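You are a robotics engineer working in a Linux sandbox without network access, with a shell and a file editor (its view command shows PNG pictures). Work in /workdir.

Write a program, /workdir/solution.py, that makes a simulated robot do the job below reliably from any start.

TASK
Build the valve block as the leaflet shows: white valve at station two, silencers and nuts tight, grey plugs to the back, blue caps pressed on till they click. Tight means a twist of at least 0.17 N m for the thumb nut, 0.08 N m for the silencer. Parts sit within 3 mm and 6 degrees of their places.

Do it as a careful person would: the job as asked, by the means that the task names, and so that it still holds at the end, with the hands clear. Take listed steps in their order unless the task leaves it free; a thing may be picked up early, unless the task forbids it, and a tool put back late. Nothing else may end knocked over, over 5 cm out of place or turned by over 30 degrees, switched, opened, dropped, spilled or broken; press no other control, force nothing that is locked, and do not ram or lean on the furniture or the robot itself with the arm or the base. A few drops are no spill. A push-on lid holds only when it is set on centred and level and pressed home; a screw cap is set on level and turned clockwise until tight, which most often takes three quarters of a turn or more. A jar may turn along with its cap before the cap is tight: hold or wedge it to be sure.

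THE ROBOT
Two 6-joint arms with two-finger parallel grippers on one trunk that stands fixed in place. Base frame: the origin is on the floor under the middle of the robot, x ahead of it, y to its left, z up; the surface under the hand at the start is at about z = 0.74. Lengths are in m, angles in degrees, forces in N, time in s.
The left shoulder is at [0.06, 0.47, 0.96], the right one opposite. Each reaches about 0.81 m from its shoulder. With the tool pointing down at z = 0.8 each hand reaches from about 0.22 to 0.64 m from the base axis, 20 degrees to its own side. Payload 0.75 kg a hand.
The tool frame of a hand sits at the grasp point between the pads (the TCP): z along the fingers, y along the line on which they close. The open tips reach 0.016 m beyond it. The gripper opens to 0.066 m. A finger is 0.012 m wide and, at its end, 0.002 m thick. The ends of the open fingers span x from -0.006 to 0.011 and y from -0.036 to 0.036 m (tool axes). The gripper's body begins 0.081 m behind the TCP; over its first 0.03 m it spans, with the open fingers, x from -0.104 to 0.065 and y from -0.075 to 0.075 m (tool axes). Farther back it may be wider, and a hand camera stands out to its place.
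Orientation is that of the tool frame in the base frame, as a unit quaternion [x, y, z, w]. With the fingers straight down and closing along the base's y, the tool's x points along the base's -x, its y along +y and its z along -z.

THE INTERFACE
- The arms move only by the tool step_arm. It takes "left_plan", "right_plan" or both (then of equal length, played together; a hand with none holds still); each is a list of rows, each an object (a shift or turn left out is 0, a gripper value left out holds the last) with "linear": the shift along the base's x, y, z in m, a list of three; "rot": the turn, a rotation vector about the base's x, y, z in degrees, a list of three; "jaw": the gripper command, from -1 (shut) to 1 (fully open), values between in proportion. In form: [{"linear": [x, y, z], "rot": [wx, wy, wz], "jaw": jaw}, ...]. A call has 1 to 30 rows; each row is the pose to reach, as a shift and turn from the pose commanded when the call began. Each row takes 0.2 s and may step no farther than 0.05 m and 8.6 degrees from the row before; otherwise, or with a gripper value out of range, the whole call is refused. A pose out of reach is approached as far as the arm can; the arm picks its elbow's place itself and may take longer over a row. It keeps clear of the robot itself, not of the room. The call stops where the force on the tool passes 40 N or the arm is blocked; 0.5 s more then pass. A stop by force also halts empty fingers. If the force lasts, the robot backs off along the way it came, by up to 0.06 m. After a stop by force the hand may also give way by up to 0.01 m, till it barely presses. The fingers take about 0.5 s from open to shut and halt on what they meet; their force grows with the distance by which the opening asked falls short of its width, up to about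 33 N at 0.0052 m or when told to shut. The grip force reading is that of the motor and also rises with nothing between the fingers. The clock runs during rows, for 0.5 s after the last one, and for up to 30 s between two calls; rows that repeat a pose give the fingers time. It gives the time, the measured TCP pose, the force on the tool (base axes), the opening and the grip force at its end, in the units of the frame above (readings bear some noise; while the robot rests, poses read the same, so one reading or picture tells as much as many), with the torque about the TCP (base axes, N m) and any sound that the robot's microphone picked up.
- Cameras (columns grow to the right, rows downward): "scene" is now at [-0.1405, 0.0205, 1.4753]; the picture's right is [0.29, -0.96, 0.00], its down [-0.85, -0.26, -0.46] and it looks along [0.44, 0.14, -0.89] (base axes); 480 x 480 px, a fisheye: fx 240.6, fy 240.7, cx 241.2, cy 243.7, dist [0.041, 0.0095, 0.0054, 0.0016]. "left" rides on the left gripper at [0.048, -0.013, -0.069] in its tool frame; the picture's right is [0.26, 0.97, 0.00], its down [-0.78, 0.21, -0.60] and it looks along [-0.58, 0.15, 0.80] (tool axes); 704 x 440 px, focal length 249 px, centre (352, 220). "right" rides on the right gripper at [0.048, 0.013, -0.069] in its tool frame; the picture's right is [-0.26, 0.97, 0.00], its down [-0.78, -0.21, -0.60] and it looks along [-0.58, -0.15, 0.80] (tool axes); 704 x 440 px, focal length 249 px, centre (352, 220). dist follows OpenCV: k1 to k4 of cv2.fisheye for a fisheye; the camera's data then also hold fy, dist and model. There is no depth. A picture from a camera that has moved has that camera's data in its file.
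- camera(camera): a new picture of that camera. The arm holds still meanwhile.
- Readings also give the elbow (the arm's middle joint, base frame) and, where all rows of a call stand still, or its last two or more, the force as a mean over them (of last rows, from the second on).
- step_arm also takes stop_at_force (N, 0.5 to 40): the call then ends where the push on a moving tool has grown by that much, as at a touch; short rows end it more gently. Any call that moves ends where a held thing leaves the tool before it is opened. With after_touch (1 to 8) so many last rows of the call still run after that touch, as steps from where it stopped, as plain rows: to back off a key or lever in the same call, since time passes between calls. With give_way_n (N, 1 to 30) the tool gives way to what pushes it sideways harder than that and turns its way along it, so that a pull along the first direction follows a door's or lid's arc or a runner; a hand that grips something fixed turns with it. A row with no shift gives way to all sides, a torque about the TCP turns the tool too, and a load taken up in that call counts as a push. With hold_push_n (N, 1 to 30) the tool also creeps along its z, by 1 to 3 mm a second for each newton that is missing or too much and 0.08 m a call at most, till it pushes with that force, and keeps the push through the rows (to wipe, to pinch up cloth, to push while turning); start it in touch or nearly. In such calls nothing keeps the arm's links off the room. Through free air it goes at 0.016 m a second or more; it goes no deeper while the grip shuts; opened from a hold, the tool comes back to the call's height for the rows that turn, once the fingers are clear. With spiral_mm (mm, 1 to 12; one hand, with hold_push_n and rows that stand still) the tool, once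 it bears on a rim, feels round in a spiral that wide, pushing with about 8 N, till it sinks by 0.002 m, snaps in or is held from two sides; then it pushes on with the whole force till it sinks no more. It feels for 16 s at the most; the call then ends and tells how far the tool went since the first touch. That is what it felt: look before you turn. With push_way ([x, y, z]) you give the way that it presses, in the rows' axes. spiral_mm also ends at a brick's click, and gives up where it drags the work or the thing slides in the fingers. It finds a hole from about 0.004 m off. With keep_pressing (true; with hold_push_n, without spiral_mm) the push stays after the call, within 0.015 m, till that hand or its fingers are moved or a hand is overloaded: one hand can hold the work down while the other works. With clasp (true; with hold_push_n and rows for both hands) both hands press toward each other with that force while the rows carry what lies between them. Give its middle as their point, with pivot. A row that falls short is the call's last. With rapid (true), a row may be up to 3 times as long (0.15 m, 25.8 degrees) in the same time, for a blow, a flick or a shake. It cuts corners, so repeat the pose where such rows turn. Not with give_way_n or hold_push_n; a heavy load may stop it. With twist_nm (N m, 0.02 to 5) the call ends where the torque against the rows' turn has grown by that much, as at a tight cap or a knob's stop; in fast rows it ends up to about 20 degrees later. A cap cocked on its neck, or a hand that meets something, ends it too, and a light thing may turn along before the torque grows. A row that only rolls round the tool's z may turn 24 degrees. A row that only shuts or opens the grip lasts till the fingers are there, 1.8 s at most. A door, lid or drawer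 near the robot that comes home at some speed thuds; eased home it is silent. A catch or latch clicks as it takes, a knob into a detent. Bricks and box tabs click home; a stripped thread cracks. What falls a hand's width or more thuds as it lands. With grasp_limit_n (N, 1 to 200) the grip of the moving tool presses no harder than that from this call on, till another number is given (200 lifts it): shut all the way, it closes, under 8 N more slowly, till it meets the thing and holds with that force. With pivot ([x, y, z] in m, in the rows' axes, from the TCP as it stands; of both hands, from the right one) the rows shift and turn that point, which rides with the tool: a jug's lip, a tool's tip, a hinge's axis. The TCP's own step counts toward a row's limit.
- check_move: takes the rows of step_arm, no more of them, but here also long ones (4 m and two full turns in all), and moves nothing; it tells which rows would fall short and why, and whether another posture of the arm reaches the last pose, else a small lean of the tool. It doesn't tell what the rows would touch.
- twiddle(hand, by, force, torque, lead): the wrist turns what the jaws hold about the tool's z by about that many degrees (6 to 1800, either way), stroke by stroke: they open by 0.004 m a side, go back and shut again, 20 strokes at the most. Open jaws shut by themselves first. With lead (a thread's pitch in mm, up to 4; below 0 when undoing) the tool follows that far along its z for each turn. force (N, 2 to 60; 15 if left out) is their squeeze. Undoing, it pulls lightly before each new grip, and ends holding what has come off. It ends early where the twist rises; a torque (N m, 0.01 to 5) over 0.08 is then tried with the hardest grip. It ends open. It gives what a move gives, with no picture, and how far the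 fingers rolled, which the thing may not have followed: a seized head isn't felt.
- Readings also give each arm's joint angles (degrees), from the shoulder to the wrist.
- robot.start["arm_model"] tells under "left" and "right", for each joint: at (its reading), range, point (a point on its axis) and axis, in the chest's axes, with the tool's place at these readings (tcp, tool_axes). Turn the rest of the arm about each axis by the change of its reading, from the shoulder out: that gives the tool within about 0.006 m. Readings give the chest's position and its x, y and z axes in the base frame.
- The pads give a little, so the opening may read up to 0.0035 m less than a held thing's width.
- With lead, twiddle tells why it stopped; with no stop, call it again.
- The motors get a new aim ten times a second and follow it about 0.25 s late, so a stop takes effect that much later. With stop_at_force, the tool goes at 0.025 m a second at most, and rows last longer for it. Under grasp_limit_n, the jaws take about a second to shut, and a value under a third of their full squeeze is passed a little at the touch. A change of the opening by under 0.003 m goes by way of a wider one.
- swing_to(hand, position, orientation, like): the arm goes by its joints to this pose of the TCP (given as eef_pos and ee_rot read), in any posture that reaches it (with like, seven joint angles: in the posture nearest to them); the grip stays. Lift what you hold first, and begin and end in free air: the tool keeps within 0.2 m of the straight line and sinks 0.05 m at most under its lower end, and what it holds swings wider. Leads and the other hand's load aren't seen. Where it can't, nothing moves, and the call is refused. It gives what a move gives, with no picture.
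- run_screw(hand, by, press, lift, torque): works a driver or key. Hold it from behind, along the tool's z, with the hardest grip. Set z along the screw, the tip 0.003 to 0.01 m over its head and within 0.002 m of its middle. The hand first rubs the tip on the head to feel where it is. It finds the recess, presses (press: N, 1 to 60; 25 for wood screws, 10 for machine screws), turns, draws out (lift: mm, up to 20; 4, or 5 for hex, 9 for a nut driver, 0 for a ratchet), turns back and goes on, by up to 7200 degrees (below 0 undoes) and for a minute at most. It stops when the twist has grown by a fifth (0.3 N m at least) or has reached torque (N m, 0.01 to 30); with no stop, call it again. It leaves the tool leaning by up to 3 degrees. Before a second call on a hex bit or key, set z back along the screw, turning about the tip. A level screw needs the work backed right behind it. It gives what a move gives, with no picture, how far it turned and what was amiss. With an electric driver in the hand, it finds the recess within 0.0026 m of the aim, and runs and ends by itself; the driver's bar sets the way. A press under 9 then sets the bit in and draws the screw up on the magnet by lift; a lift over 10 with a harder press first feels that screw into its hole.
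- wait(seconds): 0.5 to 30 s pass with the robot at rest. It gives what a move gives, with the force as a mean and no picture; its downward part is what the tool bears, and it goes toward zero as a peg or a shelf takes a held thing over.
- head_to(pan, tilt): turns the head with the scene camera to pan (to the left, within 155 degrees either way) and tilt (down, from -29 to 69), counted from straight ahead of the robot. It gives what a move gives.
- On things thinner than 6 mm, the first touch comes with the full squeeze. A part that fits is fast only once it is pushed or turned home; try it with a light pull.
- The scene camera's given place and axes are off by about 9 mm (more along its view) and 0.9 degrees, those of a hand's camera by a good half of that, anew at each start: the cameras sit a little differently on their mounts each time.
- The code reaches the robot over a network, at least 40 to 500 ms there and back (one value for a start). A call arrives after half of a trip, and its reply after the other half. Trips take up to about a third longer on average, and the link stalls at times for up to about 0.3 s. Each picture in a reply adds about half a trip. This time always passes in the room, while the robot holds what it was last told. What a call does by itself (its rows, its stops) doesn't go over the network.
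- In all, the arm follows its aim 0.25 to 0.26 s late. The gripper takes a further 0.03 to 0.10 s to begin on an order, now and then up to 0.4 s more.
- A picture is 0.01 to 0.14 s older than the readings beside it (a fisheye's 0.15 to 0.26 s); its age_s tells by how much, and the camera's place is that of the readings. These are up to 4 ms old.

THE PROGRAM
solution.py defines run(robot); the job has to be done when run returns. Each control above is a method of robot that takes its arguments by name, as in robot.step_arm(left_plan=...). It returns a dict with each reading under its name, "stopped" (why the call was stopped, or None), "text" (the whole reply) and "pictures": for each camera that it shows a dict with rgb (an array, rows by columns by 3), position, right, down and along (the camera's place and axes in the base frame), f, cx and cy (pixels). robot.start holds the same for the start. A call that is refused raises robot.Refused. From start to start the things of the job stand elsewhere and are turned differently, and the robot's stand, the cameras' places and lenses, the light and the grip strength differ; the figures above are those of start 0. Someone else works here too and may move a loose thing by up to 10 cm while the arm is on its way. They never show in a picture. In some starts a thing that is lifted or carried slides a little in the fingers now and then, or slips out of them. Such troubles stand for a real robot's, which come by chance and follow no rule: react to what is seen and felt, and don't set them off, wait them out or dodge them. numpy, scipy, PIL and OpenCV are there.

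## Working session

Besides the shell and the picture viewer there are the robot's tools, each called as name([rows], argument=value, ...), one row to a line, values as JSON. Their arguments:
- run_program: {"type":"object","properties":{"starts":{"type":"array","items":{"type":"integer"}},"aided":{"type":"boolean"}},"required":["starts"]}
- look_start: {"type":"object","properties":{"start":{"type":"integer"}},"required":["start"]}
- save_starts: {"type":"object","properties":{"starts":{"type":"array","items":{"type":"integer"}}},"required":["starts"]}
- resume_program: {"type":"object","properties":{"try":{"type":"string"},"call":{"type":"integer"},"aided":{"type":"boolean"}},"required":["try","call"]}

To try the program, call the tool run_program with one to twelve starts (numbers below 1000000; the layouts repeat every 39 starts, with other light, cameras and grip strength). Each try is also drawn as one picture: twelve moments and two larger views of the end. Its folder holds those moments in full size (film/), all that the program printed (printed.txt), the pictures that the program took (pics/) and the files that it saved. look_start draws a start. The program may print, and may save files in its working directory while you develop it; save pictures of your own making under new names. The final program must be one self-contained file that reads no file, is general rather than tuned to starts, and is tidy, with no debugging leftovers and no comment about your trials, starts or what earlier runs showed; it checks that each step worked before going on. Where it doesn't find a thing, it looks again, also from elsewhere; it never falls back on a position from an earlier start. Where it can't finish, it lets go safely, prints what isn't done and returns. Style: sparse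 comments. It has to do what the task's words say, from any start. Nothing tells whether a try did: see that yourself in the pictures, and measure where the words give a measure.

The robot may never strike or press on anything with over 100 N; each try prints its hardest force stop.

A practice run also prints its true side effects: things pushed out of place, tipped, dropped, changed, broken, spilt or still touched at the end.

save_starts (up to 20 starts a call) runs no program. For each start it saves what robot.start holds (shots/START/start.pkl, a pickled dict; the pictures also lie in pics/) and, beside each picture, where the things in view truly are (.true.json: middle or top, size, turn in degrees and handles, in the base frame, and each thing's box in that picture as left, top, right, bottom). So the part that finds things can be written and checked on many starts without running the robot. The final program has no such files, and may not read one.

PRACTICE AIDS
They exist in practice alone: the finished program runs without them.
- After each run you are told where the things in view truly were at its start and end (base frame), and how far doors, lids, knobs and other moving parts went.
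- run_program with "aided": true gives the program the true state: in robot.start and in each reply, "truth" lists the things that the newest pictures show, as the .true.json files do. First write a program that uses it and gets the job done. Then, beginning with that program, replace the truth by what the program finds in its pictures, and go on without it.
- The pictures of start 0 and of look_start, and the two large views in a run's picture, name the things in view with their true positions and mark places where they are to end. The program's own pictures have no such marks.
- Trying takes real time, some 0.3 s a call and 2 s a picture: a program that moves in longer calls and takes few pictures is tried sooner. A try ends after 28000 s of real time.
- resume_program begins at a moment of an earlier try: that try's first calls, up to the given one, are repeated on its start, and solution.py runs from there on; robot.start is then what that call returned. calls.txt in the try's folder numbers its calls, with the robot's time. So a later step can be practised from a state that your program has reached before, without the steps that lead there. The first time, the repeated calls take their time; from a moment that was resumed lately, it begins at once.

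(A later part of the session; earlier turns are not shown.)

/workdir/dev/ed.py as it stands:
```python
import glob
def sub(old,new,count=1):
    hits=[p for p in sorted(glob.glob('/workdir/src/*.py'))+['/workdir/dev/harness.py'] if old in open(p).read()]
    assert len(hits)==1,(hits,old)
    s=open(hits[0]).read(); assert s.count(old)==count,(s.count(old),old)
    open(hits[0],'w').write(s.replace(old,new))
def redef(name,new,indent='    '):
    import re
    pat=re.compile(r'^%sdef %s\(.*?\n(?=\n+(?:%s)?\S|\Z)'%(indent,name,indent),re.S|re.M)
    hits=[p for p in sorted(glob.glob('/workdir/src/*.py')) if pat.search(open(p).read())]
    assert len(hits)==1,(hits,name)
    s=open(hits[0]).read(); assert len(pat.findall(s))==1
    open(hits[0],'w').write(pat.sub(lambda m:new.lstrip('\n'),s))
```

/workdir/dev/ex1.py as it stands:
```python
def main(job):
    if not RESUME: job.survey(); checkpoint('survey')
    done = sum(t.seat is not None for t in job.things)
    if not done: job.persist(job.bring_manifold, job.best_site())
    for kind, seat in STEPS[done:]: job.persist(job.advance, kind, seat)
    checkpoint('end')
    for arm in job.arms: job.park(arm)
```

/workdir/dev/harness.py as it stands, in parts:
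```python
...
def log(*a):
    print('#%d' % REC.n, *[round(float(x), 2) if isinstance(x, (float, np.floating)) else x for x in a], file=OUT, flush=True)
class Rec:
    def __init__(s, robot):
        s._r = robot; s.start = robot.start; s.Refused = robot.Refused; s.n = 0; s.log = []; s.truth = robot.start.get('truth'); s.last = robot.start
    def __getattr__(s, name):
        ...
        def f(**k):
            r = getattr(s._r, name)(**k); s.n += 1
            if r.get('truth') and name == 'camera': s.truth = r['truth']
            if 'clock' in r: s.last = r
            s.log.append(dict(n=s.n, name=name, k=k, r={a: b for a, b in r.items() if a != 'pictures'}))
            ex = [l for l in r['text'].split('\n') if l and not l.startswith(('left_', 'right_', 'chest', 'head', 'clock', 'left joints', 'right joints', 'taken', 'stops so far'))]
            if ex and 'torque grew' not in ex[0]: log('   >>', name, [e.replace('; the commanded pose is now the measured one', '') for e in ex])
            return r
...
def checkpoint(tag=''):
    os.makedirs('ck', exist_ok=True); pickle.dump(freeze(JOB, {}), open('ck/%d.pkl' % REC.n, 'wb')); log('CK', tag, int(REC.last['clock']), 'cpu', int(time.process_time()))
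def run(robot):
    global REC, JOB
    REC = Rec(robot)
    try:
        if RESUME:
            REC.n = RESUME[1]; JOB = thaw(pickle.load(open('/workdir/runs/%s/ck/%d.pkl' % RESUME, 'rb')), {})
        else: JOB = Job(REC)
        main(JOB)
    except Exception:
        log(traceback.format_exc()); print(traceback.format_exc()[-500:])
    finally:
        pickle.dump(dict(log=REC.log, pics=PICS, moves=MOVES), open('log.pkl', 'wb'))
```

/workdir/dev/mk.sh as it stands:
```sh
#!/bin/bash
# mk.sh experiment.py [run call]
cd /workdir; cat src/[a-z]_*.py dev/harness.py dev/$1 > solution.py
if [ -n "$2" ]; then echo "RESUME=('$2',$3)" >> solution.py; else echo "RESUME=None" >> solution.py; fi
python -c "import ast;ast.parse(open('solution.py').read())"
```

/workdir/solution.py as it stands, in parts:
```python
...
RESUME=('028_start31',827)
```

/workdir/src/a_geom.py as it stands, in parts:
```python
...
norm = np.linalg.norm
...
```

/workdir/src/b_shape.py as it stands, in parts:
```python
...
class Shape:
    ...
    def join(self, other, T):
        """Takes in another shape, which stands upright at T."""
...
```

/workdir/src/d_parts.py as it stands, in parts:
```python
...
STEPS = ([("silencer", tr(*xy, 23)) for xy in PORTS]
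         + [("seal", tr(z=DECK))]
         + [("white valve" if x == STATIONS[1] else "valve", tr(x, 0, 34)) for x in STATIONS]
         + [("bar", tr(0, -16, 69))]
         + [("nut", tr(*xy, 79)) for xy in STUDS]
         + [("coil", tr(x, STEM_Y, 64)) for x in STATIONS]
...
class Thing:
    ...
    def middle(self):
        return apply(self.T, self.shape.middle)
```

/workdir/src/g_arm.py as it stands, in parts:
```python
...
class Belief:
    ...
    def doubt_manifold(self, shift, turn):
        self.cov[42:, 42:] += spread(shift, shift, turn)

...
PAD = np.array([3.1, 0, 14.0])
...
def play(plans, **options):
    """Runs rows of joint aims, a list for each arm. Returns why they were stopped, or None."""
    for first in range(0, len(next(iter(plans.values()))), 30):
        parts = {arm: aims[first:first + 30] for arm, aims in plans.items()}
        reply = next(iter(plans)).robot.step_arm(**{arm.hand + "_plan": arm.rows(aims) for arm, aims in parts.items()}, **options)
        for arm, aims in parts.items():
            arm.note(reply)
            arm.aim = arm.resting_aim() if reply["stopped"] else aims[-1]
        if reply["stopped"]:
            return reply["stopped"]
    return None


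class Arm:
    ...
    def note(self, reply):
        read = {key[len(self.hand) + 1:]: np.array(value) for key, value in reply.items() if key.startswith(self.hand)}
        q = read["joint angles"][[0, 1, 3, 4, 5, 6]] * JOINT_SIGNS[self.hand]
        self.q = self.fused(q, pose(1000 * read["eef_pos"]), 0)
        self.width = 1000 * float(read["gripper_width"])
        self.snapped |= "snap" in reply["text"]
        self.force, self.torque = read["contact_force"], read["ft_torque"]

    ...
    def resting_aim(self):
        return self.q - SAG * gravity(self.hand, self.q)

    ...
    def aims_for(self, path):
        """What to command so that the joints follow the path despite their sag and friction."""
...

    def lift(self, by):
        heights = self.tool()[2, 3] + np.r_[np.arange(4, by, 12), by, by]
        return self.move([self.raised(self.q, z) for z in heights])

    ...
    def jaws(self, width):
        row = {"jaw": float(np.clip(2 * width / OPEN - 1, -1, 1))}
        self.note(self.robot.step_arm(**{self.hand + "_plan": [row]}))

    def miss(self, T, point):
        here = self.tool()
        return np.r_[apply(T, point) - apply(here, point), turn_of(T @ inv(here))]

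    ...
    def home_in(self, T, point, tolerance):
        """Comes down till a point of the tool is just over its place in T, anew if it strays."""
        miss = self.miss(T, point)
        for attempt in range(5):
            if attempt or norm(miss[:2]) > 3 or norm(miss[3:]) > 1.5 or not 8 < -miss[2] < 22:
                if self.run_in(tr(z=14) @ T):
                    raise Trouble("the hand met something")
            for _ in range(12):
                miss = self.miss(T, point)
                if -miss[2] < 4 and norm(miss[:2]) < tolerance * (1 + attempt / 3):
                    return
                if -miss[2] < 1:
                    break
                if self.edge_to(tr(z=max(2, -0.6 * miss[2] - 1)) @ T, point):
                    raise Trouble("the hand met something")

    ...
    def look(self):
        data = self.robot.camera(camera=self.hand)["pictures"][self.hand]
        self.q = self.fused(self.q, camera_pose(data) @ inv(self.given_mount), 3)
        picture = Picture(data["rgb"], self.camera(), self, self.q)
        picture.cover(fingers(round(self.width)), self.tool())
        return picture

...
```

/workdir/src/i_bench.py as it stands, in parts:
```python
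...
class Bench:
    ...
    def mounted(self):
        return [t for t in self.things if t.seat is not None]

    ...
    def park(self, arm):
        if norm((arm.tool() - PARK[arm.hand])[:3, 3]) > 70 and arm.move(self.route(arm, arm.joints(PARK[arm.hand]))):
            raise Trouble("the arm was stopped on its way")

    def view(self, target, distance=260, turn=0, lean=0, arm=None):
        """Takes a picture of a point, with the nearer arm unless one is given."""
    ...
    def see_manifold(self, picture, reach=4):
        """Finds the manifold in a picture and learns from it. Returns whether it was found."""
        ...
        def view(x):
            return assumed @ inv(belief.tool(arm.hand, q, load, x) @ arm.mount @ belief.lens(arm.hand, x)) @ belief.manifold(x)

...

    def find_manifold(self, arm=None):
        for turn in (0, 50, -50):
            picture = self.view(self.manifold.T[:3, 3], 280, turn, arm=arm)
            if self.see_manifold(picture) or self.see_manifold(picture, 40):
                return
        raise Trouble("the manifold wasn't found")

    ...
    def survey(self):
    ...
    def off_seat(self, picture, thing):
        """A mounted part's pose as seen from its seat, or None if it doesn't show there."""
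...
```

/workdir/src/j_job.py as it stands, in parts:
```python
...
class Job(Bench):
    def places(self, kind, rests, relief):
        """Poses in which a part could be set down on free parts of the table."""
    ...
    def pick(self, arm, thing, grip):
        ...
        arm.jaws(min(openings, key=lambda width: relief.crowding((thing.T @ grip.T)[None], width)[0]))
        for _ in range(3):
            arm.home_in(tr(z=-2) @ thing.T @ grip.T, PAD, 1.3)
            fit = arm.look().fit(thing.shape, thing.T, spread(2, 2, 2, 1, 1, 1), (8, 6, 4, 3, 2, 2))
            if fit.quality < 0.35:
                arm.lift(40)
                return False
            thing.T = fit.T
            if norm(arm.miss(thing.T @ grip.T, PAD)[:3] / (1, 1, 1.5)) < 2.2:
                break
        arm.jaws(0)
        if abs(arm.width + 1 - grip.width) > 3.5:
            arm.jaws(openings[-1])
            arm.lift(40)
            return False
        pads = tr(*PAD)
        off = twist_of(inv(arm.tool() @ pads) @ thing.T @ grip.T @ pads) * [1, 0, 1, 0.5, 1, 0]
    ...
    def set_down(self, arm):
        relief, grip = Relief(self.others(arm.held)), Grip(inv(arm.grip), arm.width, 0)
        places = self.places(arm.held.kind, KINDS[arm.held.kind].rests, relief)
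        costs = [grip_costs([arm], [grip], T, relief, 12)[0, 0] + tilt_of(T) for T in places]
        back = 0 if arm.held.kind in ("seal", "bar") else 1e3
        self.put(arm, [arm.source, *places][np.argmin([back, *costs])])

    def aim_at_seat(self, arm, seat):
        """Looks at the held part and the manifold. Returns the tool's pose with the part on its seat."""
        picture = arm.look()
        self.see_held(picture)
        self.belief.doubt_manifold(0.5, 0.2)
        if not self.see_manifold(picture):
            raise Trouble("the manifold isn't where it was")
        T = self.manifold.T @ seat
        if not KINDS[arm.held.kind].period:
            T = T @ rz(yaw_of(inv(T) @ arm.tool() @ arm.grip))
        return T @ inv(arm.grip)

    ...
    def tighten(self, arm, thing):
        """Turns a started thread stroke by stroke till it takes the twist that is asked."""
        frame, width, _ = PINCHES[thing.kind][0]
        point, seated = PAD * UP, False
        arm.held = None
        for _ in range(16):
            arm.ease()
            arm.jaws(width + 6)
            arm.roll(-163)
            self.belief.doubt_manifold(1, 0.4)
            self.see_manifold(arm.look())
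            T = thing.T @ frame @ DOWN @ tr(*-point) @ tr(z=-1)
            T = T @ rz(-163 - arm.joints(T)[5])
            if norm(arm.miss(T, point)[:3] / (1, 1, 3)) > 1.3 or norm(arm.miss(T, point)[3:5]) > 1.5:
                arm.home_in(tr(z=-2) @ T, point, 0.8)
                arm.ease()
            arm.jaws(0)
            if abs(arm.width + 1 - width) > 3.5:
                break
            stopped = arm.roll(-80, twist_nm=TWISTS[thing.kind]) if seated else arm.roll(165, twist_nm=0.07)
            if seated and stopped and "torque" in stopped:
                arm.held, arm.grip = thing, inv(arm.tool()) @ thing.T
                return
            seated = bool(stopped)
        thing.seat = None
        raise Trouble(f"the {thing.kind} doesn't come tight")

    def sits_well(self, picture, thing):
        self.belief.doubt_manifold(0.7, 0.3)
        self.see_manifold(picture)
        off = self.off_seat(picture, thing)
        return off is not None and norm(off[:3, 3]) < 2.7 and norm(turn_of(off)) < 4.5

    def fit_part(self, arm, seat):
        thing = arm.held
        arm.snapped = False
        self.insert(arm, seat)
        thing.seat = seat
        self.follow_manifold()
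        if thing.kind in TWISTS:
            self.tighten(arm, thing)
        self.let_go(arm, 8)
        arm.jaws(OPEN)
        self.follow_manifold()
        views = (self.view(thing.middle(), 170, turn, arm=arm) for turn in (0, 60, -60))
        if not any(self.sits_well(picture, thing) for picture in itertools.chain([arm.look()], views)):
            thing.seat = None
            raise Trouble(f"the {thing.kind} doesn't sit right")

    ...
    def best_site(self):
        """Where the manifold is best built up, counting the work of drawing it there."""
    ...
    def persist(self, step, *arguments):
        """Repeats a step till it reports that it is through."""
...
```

View /workdir/runs/030_start31/film.png

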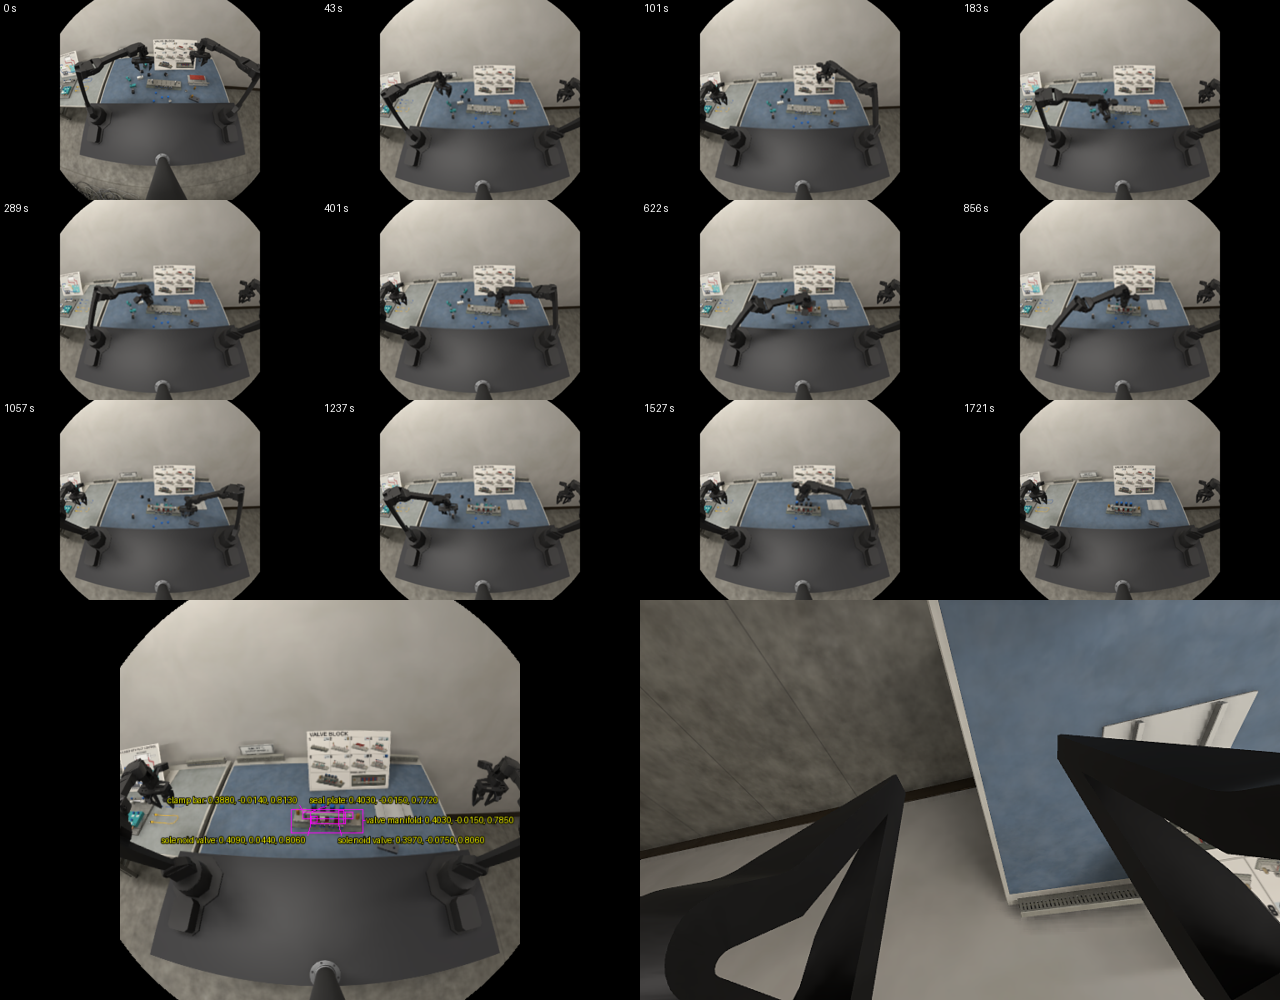

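```bash
cd /workdir/dev; python - <<'E'
from ed import *
sub('''        self.snapped |= "snap" in reply["text"]
''','''        self.snapped = "pop" not in reply["text"] and (self.snapped or "snap" in reply["text"])
        self.fell_short = f"{self.hand} hand out of reach" in reply["text"]
''')
sub('''                if -miss[2] < 4 and norm(miss[:2]) < tolerance * (1 + attempt / 3):
                    return
                if -miss[2] < 1:
                    break
''','''                if -miss[2] < 4 + 5 * self.fell_short and norm(miss[:2]) < tolerance * (1 + attempt / 3):
                    return
                if -miss[2] < 1 + 8 * self.fell_short:
                    break
''')
sub('''    def lift(self, by):
''','''    def lift(self, by):
        self.aim = self.aims_for([self.q])[0] if self.fell_short else self.aim
''') if 0 else None
sub('''            arm.aim = arm.resting_aim() if reply["stopped"] else aims[-1]
''','''            arm.aim = arm.resting_aim() if reply["stopped"] else arm.aims_for([arm.q])[0] if arm.fell_short else aims[-1]
''')
sub('''            if norm(arm.miss(thing.T @ grip.T, PAD)[:3] / (1, 1, 1.5)) < 2.2:''','''            if norm(arm.miss(thing.T @ grip.T, PAD)[:3] / (1, 1, 1.5 + 2 * arm.fell_short)) < 2.2:''')
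sub("if ex and 'torque grew' not in ex[0]: log(","if ex and 'torque grew' not in ex[0] and (ex[0][:22] != s.said[0] or s.n > s.said[1] + 12): s.said = ex[0][:22], s.n; log(")
sub("s._r = robot; s.start","s.said = '', 0; s._r = robot; s.start")
sub("e.replace('; the commanded pose is now the measured one', '')","e.replace('; the commanded pose is now the measured one', '').replace(', approached as far as the arm can', '')")
redef('build','''
    def doubtful(self):
        """The mounted parts that no view of the finished block shows in their places."""
        left = self.mounted()
        for arm, turn in itertools.product(self.arms, (0, 70, -70)):
            if left:
                picture = self.view(np.mean([t.middle() for t in left], axis=0), 190, turn, 15, arm)
                self.belief.doubt_manifold(0.7, 0.3)
                self.see_manifold(picture)
                left = [t for t in left if not self.sits_well(picture, t)]
        return left

    def build(self):
        self.survey()
        self.persist(self.bring_manifold, self.best_site())
        for kind, seat in STEPS:
            self.persist(self.advance, kind, seat)
        for thing in self.doubtful():
            print(f"Not sure that the {thing.kind} at {thing.seat[0, 3]:.0f} mm sits right.")

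    def finish(self):
        """Empties the hands and takes them clear."""
        for arm in self.arms:
            with contextlib.suppress(Trouble, self.robot.Refused):
                if arm.held and arm.width > 5:
                    self.set_down(arm)
            with contextlib.suppress(Trouble, self.robot.Refused):
                if not arm.held:
                    arm.jaws(max(30, arm.width))
                self.park(arm)
''')
sub('''        self.belief.doubt_manifold(0.7, 0.3)
        self.see_manifold(picture)
        off = self.off_seat(picture, thing)
''','''        off = self.off_seat(picture, thing)
''')
sub('''                self.belief.doubt_manifold(0.7, 0.3)
                self.see_manifold(picture)
                left = [t for t in left if not self.sits_well(picture, t)]''','''                left = [t for t in left if not self.sits_well(picture, t)] if self.follow(picture) else left''')
sub('''            self.belief.doubt_manifold(1, 0.4)
            self.see_manifold(arm.look())
''','''            self.follow(arm.look())
''')
sub('''        self.belief.doubt_manifold(0.5, 0.2)
        if not self.see_manifold(picture):
''','''        if not self.follow(picture):
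''')
sub("if not any(self.sits_well(picture, thing) for picture","if not any(self.follow(picture) and self.sits_well(picture, thing) for picture")
sub('''    def find_manifold(self''','''    def follow(self, picture):
        """Finds the manifold again after work that may have nudged it."""
        self.belief.doubt_manifold(0.7, 0.3)
        return self.see_manifold(picture)

    def find_manifold(self''')
import glob
for p in glob.glob('/workdir/src/*.py'):
    s=open(p).read(); open(p,'w').write(s.replace('follow_manifold','place_assembly'))
open('/workdir/src/k_run.py','w').write('''

def run(robot):
    job = Job(robot)
    try:
        job.build()
    except (Trouble, robot.Refused) as trouble:
        left = ", ".join(kind for kind, _ in STEPS[len(job.mounted()):]) or "the last check"
        print(f"Stopped: {trouble}. Not done: {left}.")
    job.finish()
''')
open('/workdir/dev/ex1.py','w').write('''def main(job):
    if not RESUME: job.survey(); checkpoint('survey')
    done = sum(t.seat is not None for t in job.things)
    if not done: job.persist(job.bring_manifold, job.best_site())
    for kind, seat in STEPS[done:]: job.persist(job.advance, kind, seat)
    checkpoint('end')
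    log('DOUBTFUL', [t.kind for t in job.doubtful()])
    job.finish()
''')
E
cd ..; dev/mk.sh ex1.py
```

```text
(no output)
```

run_program(starts=[8,0,14], aided=true)

```text
start 8: the program ran to its end; ended at 2041 s after 1082 calls; force stops 0; side effects: none; picture: runs/031_start8/film.png
truly, at the start (base frame, m): valve manifold middle [0.412, -0.042, 0.785], turned -92.0 degrees; seal plate middle [0.53, -0.37, 0.757], turned -86.0 degrees; clamp bar middle [0.46, -0.375, 0.76], turned -86.0 degrees; solenoid valve middle [0.498, 0.251, 0.772], turned 105.0 degrees; valve coil middle [0.485, 0.175, 0.754], turned -140.0 degrees; solenoid valve middle [0.526, 0.091, 0.772], turned 73.0 degrees; valve coil middle [0.414, 0.352, 0.754], turned 113.0 degrees; solenoid valve middle [0.351, 0.255, 0.772], turned 174.0 degrees; valve coil middle [0.277, 0.354, 0.754], turned 50.0 degrees; solenoid valve middle [0.594, 0.364, 0.772], turned 6.0 degrees; valve coil middle [0.662, 0.242, 0.754], turned -177.0 degrees; coil cap middle [0.293, 0.127, 0.746], turned -172.0 degrees; coil cap middle [0.247, -0.035, 0.746], turned 103.0 degrees; coil cap middle [0.27, -0.072, 0.746], turned 100.0 degrees; coil cap middle [0.306, -0.041, 0.746], turned 92.0 degrees; thumb nut middle [0.299, -0.13, 0.747], turned -33.0 degrees
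truly, at the end (base frame, m): valve manifold middle [0.401, -0.029, 0.785], turned -90.0 degrees; seal plate middle [0.401, -0.03, 0.772], turned -90.0 degrees; clamp bar middle [0.385, -0.029, 0.813], turned -90.0 degrees; solenoid valve middle [0.402, 0.03, 0.806], turned -90.0 degrees; valve coil middle [0.485, 0.175, 0.754], turned -140.0 degrees; solenoid valve middle [0.402, -0.009, 0.806], turned -90.0 degrees; valve coil middle [0.414, 0.352, 0.754], turned 113.0 degrees; solenoid valve middle [0.402, -0.089, 0.806], turned -90.0 degrees; valve coil middle [0.277, 0.354, 0.754], turned 50.0 degrees; solenoid valve middle [0.402, -0.049, 0.806], turned -90.0 degrees; valve coil middle [0.662, 0.242, 0.754], turned -177.0 degrees; ribbed rest middle [0.505, -0.372, 0.747], turned -86.0 degrees; leaflet middle [0.708, -0.032, 0.873], turned -79.0 degrees; silencer holder middle [0.369, -0.289, 0.747], turned -119.0 degrees
Trouble: the nut isn't where it was.
Trouble: the nut doesn't come tight.
Trouble: the nut wasn't lifted.
Trouble: a nut wasn't found.
Trouble: a nut wasn't found.
Trouble: a nut wasn't found.
Trouble: a nut wasn't found.
                ~^^^^^^^^^^^^^^^^^^^^^^^^^^^^^
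  File "solution.py", line 1795, in _
    checkpoint(); go()
                  ~~^^
  File "solution.py", line 1736, in <lambda>
    g = getattr(cls, name); setattr(cls, name, lambda *a, **k: f(lambda: g(*a, **k), *a, **k))
                                                                         ~^^^^^^^^^
  File "solution.py", line 1637, in persist
    raise Trouble("too many attempts have failed")
<run_path>.Trouble: too many attempts have failed

start 0: the program ran to its end; ended at 1505 s after 931 calls; force stops 1, the hardest at 46 N; side effects: none; picture: runs/031_start0/film.png
truly, at the start (base frame, m): valve manifold middle [0.514, 0.014, 0.785], turned -101.0 degrees; seal plate middle [0.583, -0.327, 0.757], turned -113.0 degrees; clamp bar middle [0.519, -0.3, 0.76], turned -113.0 degrees; solenoid valve middle [0.537, 0.294, 0.772], turned 94.0 degrees; valve coil middle [0.495, 0.35, 0.754], turned 102.0 degrees; solenoid valve middle [0.364, 0.109, 0.772], turned -13.0 degrees; valve coil middle [0.444, 0.239, 0.754], turned 161.0 degrees; solenoid valve middle [0.534, 0.395, 0.772], turned -98.0 degrees; valve coil middle [0.371, 0.345, 0.754], turned 30.0 degrees; solenoid valve middle [0.497, 0.512, 0.772], turned 0.0 degrees; valve coil middle [0.291, 0.157, 0.754], turned -68.0 degrees; coil cap middle [0.33, 0.202, 0.746], turned -66.0 degrees; coil cap middle [0.308, 0.113, 0.746], turned 161.0 degrees; coil cap middle [0.281, -0.006, 0.746], turned -160.0 degrees; coil cap middle [0.398, -0.036, 0.746], turned -162.0 degrees; thumb nut middle [0.309, -0.08, 0.747], turned -165.0 degrees
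truly, at the end (base frame, m): valve manifold middle [0.419, 0.041, 0.785], turned -84.0 degrees; seal plate middle [0.42, 0.041, 0.772], turned -84.0 degrees; clamp bar middle [0.51, -0.297, 0.76], turned -103.0 degrees; solenoid valve middle [0.422, 0.021, 0.806], turned -84.0 degrees; valve coil middle [0.495, 0.35, 0.754], turned 102.0 degrees; solenoid valve middle [0.418, 0.061, 0.806], turned -84.0 degrees; valve coil middle [0.444, 0.239, 0.754], turned 161.0 degrees; solenoid valve middle [0.413, 0.101, 0.806], turned -84.0 degrees; valve coil middle [0.371, 0.345, 0.754], turned 30.0 degrees; solenoid valve middle [0.426, -0.019, 0.806], turned -84.0 degrees; valve coil middle [0.291, 0.157, 0.754], turned -68.0 degrees; coil cap middle [0.281, -0.006, 0.746], turned -160.0 degrees; coil cap middle [0.46, -0.205, 0.746], turned 139.0 degrees; thumb nut middle [0.302, -0.068, 0.747], turned -168.0 degrees; silencer middle [0.442, -0.091, 0.782], turned -150.0 degrees; thumb nut middle [0.268, -0.139, 0.747], turned 173.0 degrees
Trouble: the white valve wasn't lifted.
Trouble: the silencer isn't where it was.
Trouble: the silencer isn't where it was.
Trouble: the bar wasn't lifted.
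Trouble: the arm was stopped on its way.
Trouble: there is no way to handle the bar.
Trouble: there is no way to handle the bar.
Trouble: there is no way to handle the bar.
Trouble: there is no way to handle the bar.
Trouble: there is no way to handle the bar.
                ~^^^^^^^^^^^^^^^^^^^^^^^^^^^^^
  File "solution.py", line 1795, in _
    checkpoint(); go()
                  ~~^^
  File "solution.py", line 1736, in <lambda>
    g = getattr(cls, name); setattr(cls, name, lambda *a, **k: f(lambda: g(*a, **k), *a, **k))
                                                                         ~^^^^^^^^^
  File "solution.py", line 1637, in persist
    raise Trouble("too many attempts have failed")
<run_path>.Trouble: too many attempts have failed

start 14: the program ran to its end; ended at 519 s after 253 calls; force stops 0; side effects: none; picture: runs/031_start14/film.png
truly, at the start (base frame, m): valve manifold middle [0.584, 0.024, 0.785], turned -93.0 degrees; seal plate middle [0.627, -0.302, 0.757], turned -78.0 degrees; clamp bar middle [0.559, -0.317, 0.76], turned -78.0 degrees; solenoid valve middle [0.466, 0.308, 0.772], turned 93.0 degrees; valve coil middle [0.454, 0.403, 0.754], turned 137.0 degrees; solenoid valve middle [0.57, 0.261, 0.772], turned 40.0 degrees; valve coil middle [0.341, 0.035, 0.754], turned 56.0 degrees; solenoid valve middle [0.676, 0.279, 0.772], turned 41.0 degrees; valve coil middle [0.488, 0.259, 0.754], turned 63.0 degrees; solenoid valve middle [0.577, 0.355, 0.772], turned 36.0 degrees; valve coil middle [0.435, 0.19, 0.754], turned 144.0 degrees; coil cap middle [0.357, 0.082, 0.746], turned -92.0 degrees; coil cap middle [0.47, 0.132, 0.746], turned -112.0 degrees; coil cap middle [0.477, 0.034, 0.746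], turned 40.0 degrees; coil cap middle [0.425, 0.028, 0.746], turned -69.0 degrees; thumb nut middle [0.459, -0.143, 0.747], turned 62.0 degrees
truly, at the end (base frame, m): valve manifold middle [0.453, 0.057, 0.785], turned -89.0 degrees; seal plate middle [0.627, -0.302, 0.757], turned -78.0 degrees; clamp bar middle [0.559, -0.317, 0.76], turned -78.0 degrees; solenoid valve middle [0.466, 0.308, 0.772], turned 93.0 degrees; valve coil middle [0.454, 0.403, 0.754], turned 137.0 degrees; solenoid valve middle [0.57, 0.261, 0.772], turned 40.0 degrees; valve coil middle [0.341, 0.035, 0.754], turned 56.0 degrees; solenoid valve middle [0.676, 0.279, 0.772], turned 41.0 degrees; valve coil middle [0.488, 0.259, 0.754], turned 63.0 degrees; solenoid valve middle [0.577, 0.355, 0.772], turned 36.0 degrees; valve coil middle [0.357, 0.176, 0.754], turned 135.0 degrees; coil cap middle [0.357, 0.082, 0.746], turned -92.0 degrees; coil cap middle [0.596, -0.17, 0.746], turned 6.0 degrees; coil cap middle [0.344, -0.022, 0.746], turned -68.0 degrees; thumb nut middle [0.456, -0.21, 0.747], turned -179.0 degrees; silencer middle [0.47, -0.265, 0.759], turned 143.0 degrees
Trouble: the coil isn't where it was.
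Trouble: there is no way to handle the silencer.
Trouble: there is no way to handle the silencer.
Trouble: there is no way to handle the silencer.
Trouble: there is no way to handle the silencer.
Trouble: there is no way to handle the silencer.
Trouble: there is no way to handle the silencer.
Trouble: there is no way to handle the silencer.
                ~^^^^^^^^^^^^^^^^^^^^^^^^^^^^^
  File "solution.py", line 1795, in _
    checkpoint(); go()
                  ~~^^
  File "solution.py", line 1736, in <lambda>
    g = getattr(cls, name); setattr(cls, name, lambda *a, **k: f(lambda: g(*a, **k), *a, **k))
                                                                         ~^^^^^^^^^
  File "solution.py", line 1637, in persist
    raise Trouble("too many attempts have failed")
<run_path>.Trouble: too many attempts have failed
```

```bash
cd /workdir; cat > dev/g.sh <<'E'
#!/bin/bash
# g.sh run [pattern] [width]
for d in /workdir/runs/$1*; do echo "== $(basename $d) $(grep CK $d/out.txt | tail -1)"; grep -E "${2:-TROUBLE|>>|SITE|DOUBT|Error}" $d/out.txt | grep -v "heard: snap" | cut -c1-${3:-170}; done
E
cat > dev/r.sh <<'E'
#!/bin/bash
# r.sh run_start from to [width]
awk -F'[# ]' -v a=$2 -v b=$3 '$2>=a && $2<=b' /workdir/runs/$1/out.txt | cut -c1-${4:-170} | tr -s ' '
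E
chmod +x dev/*.sh; dev/g.sh 031
```

```text
== 031_start0 #896 CK  1415 cpu 127
#42 SITE [ 514.5    8.6  740.  -101.1    0. ] -> [424.5  35.6 740.  -90.    0. ] ['white valve', 'cap', 'nut']
#56    >> step_arm ['stopped in row 5 (left hand): the held thing left the tool']
#56 TROUBLE the white valve wasn't lifted
#291 TROUBLE the silencer isn't where it was
#392    >> step_arm ['stopped in row 1 (right hand): the force on the tool passed its limit at 46 N (the readings are from after the stop)']
#431    >> step_arm ["right hand out of reach: row 23 (row 23: the arm would meet the robot's body; short by 0.006 m and 1.0 degrees)"]
#444    >> step_arm ["right hand out of reach: row 1 (row 1: the arm would meet the robot's body; short by 0.01 m and 0.0 degrees)"]
#457    >> step_arm ["right hand out of reach: row 1 (row 1: the arm would meet the robot's body; short by 0.01 m and 1.0 degrees)"]
#470    >> step_arm ["right hand out of reach: row 1 (row 1: the arm would meet the robot's body; short by 0.015 m and 1.0 degrees)"]
#483    >> step_arm ["right hand out of reach: row 1 (row 1: the arm would meet the robot's body; short by 0.011 m and 1.0 degrees)"]
#496    >> step_arm ["right hand out of reach: row 1 (row 1: the arm would meet the robot's body; short by 0.014 m and 1.0 degrees)"]
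#504 TROUBLE the silencer isn't where it was
#560    >> step_arm ["right hand out of reach: row 19 (row 19: the arm would meet the robot's body; short by 0.006 m and 1.0 degrees)"]
#573    >> step_arm ["right hand out of reach: row 1 (row 1: the arm would meet the robot's body; short by 0.01 m and 1.0 degrees)"]
#586    >> step_arm ["right hand out of reach: row 1 (row 1: the arm would meet the robot's body; short by 0.011 m and 1.0 degrees)"]
#599    >> step_arm ["right hand out of reach: row 1 (row 1: the arm would meet the robot's body; short by 0.007 m and 0.0 degrees)"]
#612    >> step_arm ["right hand out of reach: row 1 (row 1: the arm would meet the robot's body; short by 0.012 m and 1.0 degrees)"]
#625    >> step_arm ["right hand out of reach: row 1 (row 1: the arm would meet the robot's body; short by 0.01 m and 0.0 degrees)"]
#908 TROUBLE the bar wasn't lifted
#909    >> step_arm ['stopped in row 2 (right hand): the held thing left the tool']
#909 TROUBLE the arm was stopped on its way
#921 TROUBLE there is no way to handle the bar
#925 TROUBLE there is no way to handle the bar
#927 TROUBLE there is no way to handle the bar
#929 TROUBLE there is no way to handle the bar
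#931 TROUBLE there is no way to handle the bar
#931 TROUBLE too many attempts have failed
== 031_start14 #238 CK  483 cpu 91
#42 SITE [591.2  23.9 740.  -93.3   0. ] -> [461.2  62.9 740.  -90.    0. ] ['cap', 'cap', 'cap', 'coil', 'nut']
#137 TROUBLE the coil isn't where it was
#238 TROUBLE there is no way to handle the silencer
#243 TROUBLE there is no way to handle the silencer
#245 TROUBLE there is no way to handle the silencer
#247 TROUBLE there is no way to handle the silencer
#249 TROUBLE there is no way to handle the silencer
#251 TROUBLE there is no way to handle the silencer
#253 TROUBLE there is no way to handle the silencer
#253 TROUBLE too many attempts have failed
== 031_start8 #512 CK  920 cpu 119
#42 SITE [417.6 -39.5 740.  -91.1   0. ] -> [417.6 -39.5 740.  -91.1   0. ] []
#519    >> step_arm ["right hand out of reach: row 1 (row 1: the arm would meet the robot's body; short by 0.004 m and 0.0 degrees)"]
#531 TROUBLE the nut isn't where it was
#542    >> step_arm ["left hand out of reach: row 3 (row 3: the arm would meet the robot's body; short by 0.008 m and 1.0 degrees)"]
#555    >> step_arm ["left hand out of reach: row 4 (row 4: the arm would meet the robot's body; short by 0.009 m and 1.0 degrees)"]
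#568    >> step_arm ["left hand out of reach: row 4 (row 4: the arm would meet the robot's body; short by 0.004 m and 0.0 degrees)"]
#581    >> step_arm ["left hand out of reach: row 1 (row 1: the arm would meet the robot's body; short by 0.027 m and 1.0 degrees)"]
#682    >> step_arm ['stopped in row 1 (left hand): the held thing left the tool']
#694    >> step_arm ['stopped in row 2 (left hand): the held thing left the tool']
#765 TROUBLE the nut doesn't come tight
#783    >> step_arm ['stopped in row 5 (left hand): the held thing left the tool']
#783 TROUBLE the nut wasn't lifted
#860 TROUBLE a nut wasn't found
#934 TROUBLE a nut wasn't found
#1008 TROUBLE a nut wasn't found
#1082 TROUBLE a nut wasn't found
#1082 TROUBLE too many attempts have failed
```

```bash
cd /workdir && dev/r.sh 031_start0 42 940 150 | grep -v "out of reach" | grep -v " CK "
```

```text
#42 found seal 0.89 [ 582. -332. 753. 67. 0.]
#42 found rest 0.56 [ 557. -323. 740. 67. 0.]
#42 found bar 0.76 [ 517. -306. 755. 67. 0.]
#42 found valve 0.72 [538. 390. 740. -99. 0.]
#42 found valve 0.7 [540. 289. 740. 92. 0.]
#42 found valve 0.66 [502. 507. 740. -0. 0.]
#42 found white valve 0.78 [364. 106. 741. -13. 0.]
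#42 found silencer 0.62 [ 384. -358. 740. 0. 0.]
#42 found silencer 0.49 [ 271. -276. 776. 0. 180.]
#42 found holder 0.71 [ 319. -238. 739. 109. 0.]
#42 found cap 0.93 [399. -40. 740. -0. 0.]
#42 found cap 0.91 [309. 110. 740. -0. 0.]
#42 found cap 0.87 [333. 200. 740. -0. 0.]
#42 found cap 0.87 [281. -9. 740. -0. 0.]
#42 found coil 0.92 [449. 240. 740. 161. 0.]
#42 found coil 0.79 [506. 346. 739. 99. 0.]
#42 found coil 0.71 [378. 337. 739. 28. 0.]
#42 found coil 0.65 [288. 152. 740. -68. 0.]
#42 found nut 0.76 [364. -95. 739. 0. 0.]
#42 found nut 0.72 [308. -83. 740. 0. 0.]
#42 SITE [ 514.5 8.6 740. -101.1 0. ] -> [424.5 35.6 740. -90. 0. ] ['white valve', 'cap', 'nut']
#42 MOVE white valve left w 22 [364. 106. 741. -13. 0.] lean 0 -> [ 290. 50. 740. -150. 0.] lean 0 [-62. 39. 88. 1. 52. -2.]
#47 locate True 0.74 [ 0.5 -0.3 1.3 0.4 0.2 -0.5]
#56 >> step_arm ['stopped in row 5 (left hand): the held thing left the tool']
#56 TROUBLE the white valve wasn't lifted
#61 found white valve 0.75 [364. 108. 740. -24. 0.]
#61 MOVE cap right w 18 [399. -40. 740. -0. 0.] lean 0 -> [ 460. -210. 740. -60. 0.] lean 0 [33. 41. 87. 1. 49. 5.]
#66 locate True 0.77 [ 0.1 0.5 0.2 0.1 -0. 0. ]
#74 picked True 0.69 w 16.8 [ 1.3 0. 0.4 -0.2 0.4 0. ]
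#86 MOVE nut right w 24 [364. -95. 739. 0. 0.] lean 0 -> [ 270. -140. 740. 0. 0.] lean 0 [ 58. 30. 111. 1. 37. 0.]
#89 locate True 0.68 [ 3.1 2.7 -2.6 0. -0.1 0. ]
#96 picked True 0.61 w 22.6 [-0.4 0. -2.1 -0. -0.5 -0. ]
#98 held 0.73 [ 0.7 -0.2 -0.3 0.1 -1.4 0. ]
#107 MOVE white valve left w 22 [364. 108. 740. -24. 0.] lean 0 -> [ 290. 50. 740. -150. 0.] lean 0 [-62. 39. 88. 1. 52. -2.]
#112 locate True 0.79 [ 0.5 -0.3 1.4 0.4 -0. -0.3]
#120 picked True 0.7 w 21.4 [ 0.6 -0. 0.7 -0.3 0.2 0. ]
#133 DRAG (-98, -16) [-63. 16. 0.]
#144 home 8 [ 1.1 -2. -53.5 -0.4 -0.2 -0.2] [ 0.4 -0.5 -1.2 0.1 -0.5 -0. ]
#153 manifold left q 0.81 seen 750 [-6.4 3.52 0.13 0.01 0.04 0.34]
#153 dragged [-74. 13. 0.] [471.8 25.5 740. -83.6 0. ]
#153 DRAG (98, -16) [-47. 13. 0.]
#171 manifold right q 0.71 seen 714 [ 3.52 1.99 0.07 0.03 0. -0.44]
#171 dragged [-41. -2. 0.] [447.5 20.7 740. -93.5 0. ]
#171 DRAG (-98, -16) [-29. 14. 0.]
#189 manifold left q 0.82 seen 734 [-2.62 0.83 0.08 0. 0.02 0.01]
#189 dragged [-40. 14. 0.] [423.1 37.4 740. -84.2 0. ]
#189 MOVE silencer right w 16 [ 384. -358. 740. 0. 0.] lean 0 -> [330. -10. 740. 30. 0.] lean 0 [60. 48. 68. 1. 61. 2.]
#193 locate True 0.79 [ 1.4 1.3 -1.1 0.2 0.1 -0. ]
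#201 picked True 0.67 w 15.0 [-0.1 0. 0.5 -0.1 0.3 0. ]
#213 MOVE silencer left w 16 [331. -7. 742. 30. 1.] lean 1 -> seat -134.0 lean 0 [-40. 34. 92. 1. 54. 14.]
#219 locate True 0.88 [-2.1 -2.5 -3.9 0.1 0. -0. ]
#227 picked True 0.75 w 15.0 [-0.8 0. -2.4 -0.1 -0. 0. ]
#230 at [ 1.2 -1.1 21.8 -65.7 0.3] truth [ 1. -1.1 23. 95. 1. ] F [ 3. -3. 3.]
#246 home 16 [ 1. 1.3 -14.8 0.1 0.2 0. ] [-0.1 -0.2 -3.5 0.1 -0.5 -0. ]
#250 at [ -0.1 -0.4 2.9 -65.6 0.6] truth [ 0.1 0. 4. 96. 0. ] F [-7. 5. 18.]
#257 manifold left q 0.57 seen 288 [-0.55 -1.56 0.09 0. 0.01 0.22]
#276 roll {'twist_nm': 0.07} -33 [ 0.14 0.07 -0.15] 14.8 torque grew by the amount aske
#282 roll {'twist_nm': 0.1} -122 [ 0.18 0.23 -0.08] 14.8 torque grew by the amount aske
#287 SITS silencer 0.83 [ 0. -0. -0.2 -0. 0.2] truth [ 289.1 -180.6 -1. -147. 91. ]
#287 MOVE silencer right w 16 [ 271. -276. 776. 0. 180.] lean 38 -> [ 356. -149. 749. -120. 92.] lean 50 [ 32. 52. 84. 45. 76. -139.]
#291 TROUBLE the silencer isn't where it was
#298 found silencer 0.49 [ 297. -342. 749. -67. 92.]
#298 MOVE silencer right w 16 [ 297. -342. 749. -67. 92.] lean 5 -> [ 390. -172. 749. 0. 92.] lean 5 [ 42. 35. 99. -4. 48. -42.]
#301 locate True 0.7 [ 0. -4.8 -1.2 0. 1. -0. ]
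#309 picked True 0.43 w 15.0 [-1. -0. -0.9 -0.1 0.8 0. ]
#311 held 0.48 [ 0.5 -0.3 -0.6 -0. -0.1 0.1]
#321 MOVE silencer right w 16 [ 389. -172. 746. 0. 92.] lean 47 -> [ 340. -140. 740. 60. 0.] lean 45 [ 70. 41. 100. -51. 61. -43.]
#324 locate True 0.63 [ 0.2 1. -3.9 -0. 0.6 0. ]
#390 home 65 [ 1.9 41.4 -44.4 0.4 -0.5 0.5] [ 0.2 -0.2 -4.3 3. 1. 0.5]
#392 >> step_arm ['stopped in row 1 (right hand): the force on the tool passed its limit at 46 N (the readings are from after the stop)']
#394 picked False 0.59 w 28.4 
#394 MOVE silencer right w 16 [ 389. -169. 749. 1. 92.] lean 47 -> [ 340. -140. 740. 60. 0.] lean 45 [ 70. 41. 100. -51. 61. -43.]
#397 locate True 0.71 [-7.5 0.2 0.8 0.1 1.8 -0. ]
#427 home 29 [ -6.9 28.9 -60.4 -1.5 -0.3 1.8] [ 0.7 1. -3.7 2.5 0.5 0.4]
#430 picked True 0.6 w 15.0 [-0.3 0. 1.4 -0.5 -2.7 -0. ]
#497 home 65 [ -5.4 -0.9 -27.6 -0.4 1.1 0.8] [ -2.5 -1.5 -30.3 -0.4 0.7 1.5]
#501 MOVE silencer right w 16 [ 342. -139. 776. 59. 0.] lean 0 -> seat 134.0 lean 0 [45. 47. 67. 1. 65. 10.]
#504 TROUBLE the silencer isn't where it was
#511 found silencer 0.62 [ 323. -129. 749. -128. 92.]
#511 MOVE silencer right w 16 [ 323. -129. 749. -128. 92.] lean 5 -> [ 374. -181. 749. 60. 92.] lean 5 [ 42. 34. 102. -7. 41. 80.]
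#514 locate True 0.62 [-0.1 -4.7 2.3 0. -0.6 0. ]
#532 home 17 [ -4. 2.6 -64.6 -0. -0.3 -0.5] [ 0.3 -0.1 -3. -0.2 0.6 0.1]
#535 picked True 0.58 w 15.0 [-0.7 0. -0.8 -0.4 -0.5 0. ]
#548 MOVE silencer right w 16 [ 373. -181. 746. 60. 91.] lean 46 -> [ 340. -140. 740. 60. 0.] lean 45 [ 70. 41. 100. -51. 61. -43.]
#552 locate True 0.64 [-0.8 0.9 -7.1 0. -0.1 0. ]
#559 picked True 0.56 w 15.0 [ 1.6 0. -0.8 -0.2 0. 0. ]
#561 held 0.73 [ 0.1 -0.1 -1.1 0.5 -1. 0.5]
#626 home 65 [ -2.7 -1.2 -34.7 -1.4 0.3 1.4] [ -2.3 0.1 -23.6 0.1 -0.1 0.9]
#633 MOVE silencer right w 16 [ 344. -140. 752. 60. 0.] lean 0 -> seat 134.0 lean 0 [45. 47. 67. 1. 65. 10.]
#636 locate True 0.7 [ 0. -0.1 -12.9 -0.2 0.1 -0. ]
#643 picked True 0.84 w 15.0 [-0.6 0. 0.9 -0.1 0.1 0. ]
#645 at [ 0.1 0.4 22.3 -69.7 1.2] truth [ -0.1 -0.3 23. -66. 1. ] F [2. 2. 3.]
#653 home 8 [ -0.5 0. -15.3 -0.2 1.2 0. ] [ 0.1 0.6 -1.1 0. 0.4 -0.1]
#657 at [ -0.1 -0.3 2.8 -69.7 0.4] truth [ -0.1 -0.3 4. -66. 0. ] F [-3. -4. 17.]
#673 home 9 [-1. -1.2 -5.1 1.2 -1.2 0.2] [-0.2 -0.2 -2.3 0.5 0.2 -0.1]
#689 home 9 [ 1.2 -1.6 -1.5 0.6 0.4 -0.2] [-0.3 -0.6 -0.4 0.4 0.8 -0. ]
#705 home 9 [-0.5 -1.9 -3.5 0.6 0.8 -0.6] [-0.4 -0.7 -3.2 0.3 1. 0.2]
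#708 roll {'twist_nm': 0.07} -52 [ 0.36 -0.22 -0.03] 14.5 torque grew by the amount aske
#719 roll {'twist_nm': 0.1} -113 [ 0.22 -0.22 -0.07] 14.6 torque grew by the amount aske
#724 SITS silencer 0.77 [-0.1 0.1 -0.4 0. 0.2] truth [133.7 9.1 23. -66. 0. ]
#724 MOVE seal right w 56 [ 582. -332. 753. 67. 0.] lean 15 -> seat 0.0 lean 15 [ 51. 60. 46. 13. 62. 133.]
#728 locate True 0.94 [ 0.8 0.8 0.7 -0.1 -0.5 0. ]
#736 picked True 0.86 w 54.7 [-0.6 0. -0. 0.1 0.4 0. ]
#738 at [ 1.5 1. 26. -180. 0.4] truth [ 1.2 1.9 26. -0. 0. ] F [1. 1. 4.]
#743 at [ -0.5 0.1 9.9 -179.8 0.4] truth [-1. 0.1 10. -0. 0. ] F [-1. -2. 6.]
#746 at [ 1.1 0.6 24.3 -179.9 0.5] truth [ 0.1 1. 24. -0. 0. ] F [-1. -1. 3.]
#751 at [ 0.1 0.4 9.8 -179.7 0.4] truth [-0.9 1.1 10. -0. 0. ] F [ -7. -12. 8.]
#754 at [ -0.8 -2.1 23.5 180. 0.3] truth [-1.2 -1.9 23. -0. 1. ] F [-11. -15. 2.]
#761 at [ -2.9 0.5 11.1 -179.8 0.6] truth [-4. 0.4 11. -0. 1. ] F [-13. -17. 6.]
#764 at [ -1.2 0.2 29.4 -179.9 0.7] truth [-1.9 1.2 29. -0. 0. ] F [0. 0. 4.]
#771 at [ 0.3 0.3 3.6 -180. 0.6] truth [ 0.1 1. 3. -0. 1. ] F [-12. -15. 8.]
#776 SITS seal 0.85 [-0. -0.1 -0.6 0.2 0.4] truth [ 0.1 1. 30. -0. 0. ]
#776 MOVE valve left w 22 [538. 390. 740. -99. 0.] lean 0 -> seat -60.0 lean 0 [-47. 41. 76. 1. 62. -53.]
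#781 locate True 0.78 [-0.8 -1.7 1.8 0.6 -0.1 0.7]
#789 picked True 0.62 w 21.4 [-0.7 -0. 1. -0.4 -0.5 0. ]
#791 held 0.7 [-1.1 -0.1 1.6 0. 2.2 -0.1]
#791 at [-2.6 -1.8 21. 0.3 2.4] truth [-2.4 -0.5 21. 1. 2. ] F [-0. -0. 2.]
#800 held 0.65 [ 0.1 0. 0.4 0.1 1.6 -0. ]
#800 at [ 0.1 -0.8 -0.7 -0.1 1.9] truth [-0.3 0.3 0. -0. 0. ] F [-2. 2. 3.]
#805 SITS valve 0.76 [ 0.1 -0.1 0.6 -0.1 0.1] truth [-60.3 0.3 34. -0. 0. ]
#805 MOVE white valve left w 22 [ 291. 49. 740. -150. 0.] lean 0 -> seat -20.0 lean 0 [-49. 47. 64. 1. 68. -55.]
#808 locate True 0.77 [-0. -1.4 1.4 0.3 -0.1 -0.1]
#815 picked True 0.62 w 21.4 [-1.2 0. 1.7 -0.1 0.2 0. ]
#817 held 0.71 [-0.2 -0.1 -0.1 -0.2 1.1 -0.3]
#817 at [-0.7 -2.6 19.5 0.4 1.3] truth [-0.3 -1.9 20. 1. 0. ] F [ 2. -3. 3.]
#824 held 0.67 [ 0.2 0. 0.2 0.1 1.2 -0.1]
#824 at [ 0.6 -0.3 -0.7 0.1 2.1] truth [ 0. 1.1 0. -0. 1. ] F [ 5. -7. 16.]
#829 SITS white valve 0.75 [ 0.7 -0.1 0.4 0.1 0.5] truth [-20. 1.1 34. -0. 0. ]
#829 MOVE valve left w 22 [540. 289. 740. 92. 0.] lean 8 -> seat 20.0 lean 8 [-55. 51. 56. 8. 68. 117.]
#832 locate True 0.81 [0.4 1.2 0. 0.3 0.3 1.1]
#840 picked True 0.68 w 21.4 [ 1. 0. 0.1 -0.2 0.1 -0. ]
#843 at [-1.4 0.6 22.3 0.6 0.2] truth [-0.8 1. 22. 1. 0. ] F [ 1. -3. 3.]
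#851 at [ 0.3 0.8 -0.3 0.1 0.4] truth [ 0.2 0.9 0. -0. 0. ] F [ 6. -9. 14.]
#856 SITS valve 0.78 [0.2 0.5 0.4 0.4 0. ] truth [20.2 0.9 34. -0. 0. ]
#856 MOVE valve left w 56 [502. 507. 740. -0. 0.] lean 15 -> seat 60.0 lean 15 [-51. 54. 53. -8. 61. 37.]
#860 locate True 0.68 [-1.4 0.9 -0.4 -0.2 -0. 0.4]
#867 picked True 0.66 w 55.3 [-0.3 0. 1.2 -0. -0.2 0. ]
#870 held 0.62 [ 0.6 0.1 1.8 0.8 -2.3 -0.2]
#870 at [-0.5 -2.9 14.9 0.1 2.1] truth [-0.9 -2.2 17. -0. 1. ] F [-8. 10. 0.]
#886 home 16 [ 3. -0.2 -7.9 2. -0.6 -0.1] [-0.1 0.1 -2.7 -0. -0.1 0. ]
#891 at [ 1.1 -0.5 -1.5 -0.1 0.5] truth [ 1.4 0.6 0. -0. 2. ] F [-8. 10. 7.]
#896 SITS valve 0.61 [ 0.2 -0.6 -0.2 0.6 0.5] truth [60.4 0.7 34. -0. 0. ]
#896 MOVE bar right w 16 [ 517. -306. 755. 67. 0.] lean 8 -> [300. 50. 740. 120. 0.] lean 8 [ 64. 56. 57. 8. 60. -58.]
#901 locate True 0.91 [-0.4 1.5 0.4 -0. -0. -0. ]
#908 TROUBLE the bar wasn't lifted
#909 >> step_arm ['stopped in row 2 (right hand): the held thing left the tool']
#909 TROUBLE the arm was stopped on its way
#921 found bar 0.45 [ 524. -245. 741. 76. 0.]
#921 TROUBLE there is no way to handle the bar
#925 TROUBLE there is no way to handle the bar
#927 TROUBLE there is no way to handle the bar
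#929 TROUBLE there is no way to handle the bar
#931 TROUBLE there is no way to handle the bar
#931 TROUBLE too many attempts have failed
#931 Traceback (most recent call last):
```

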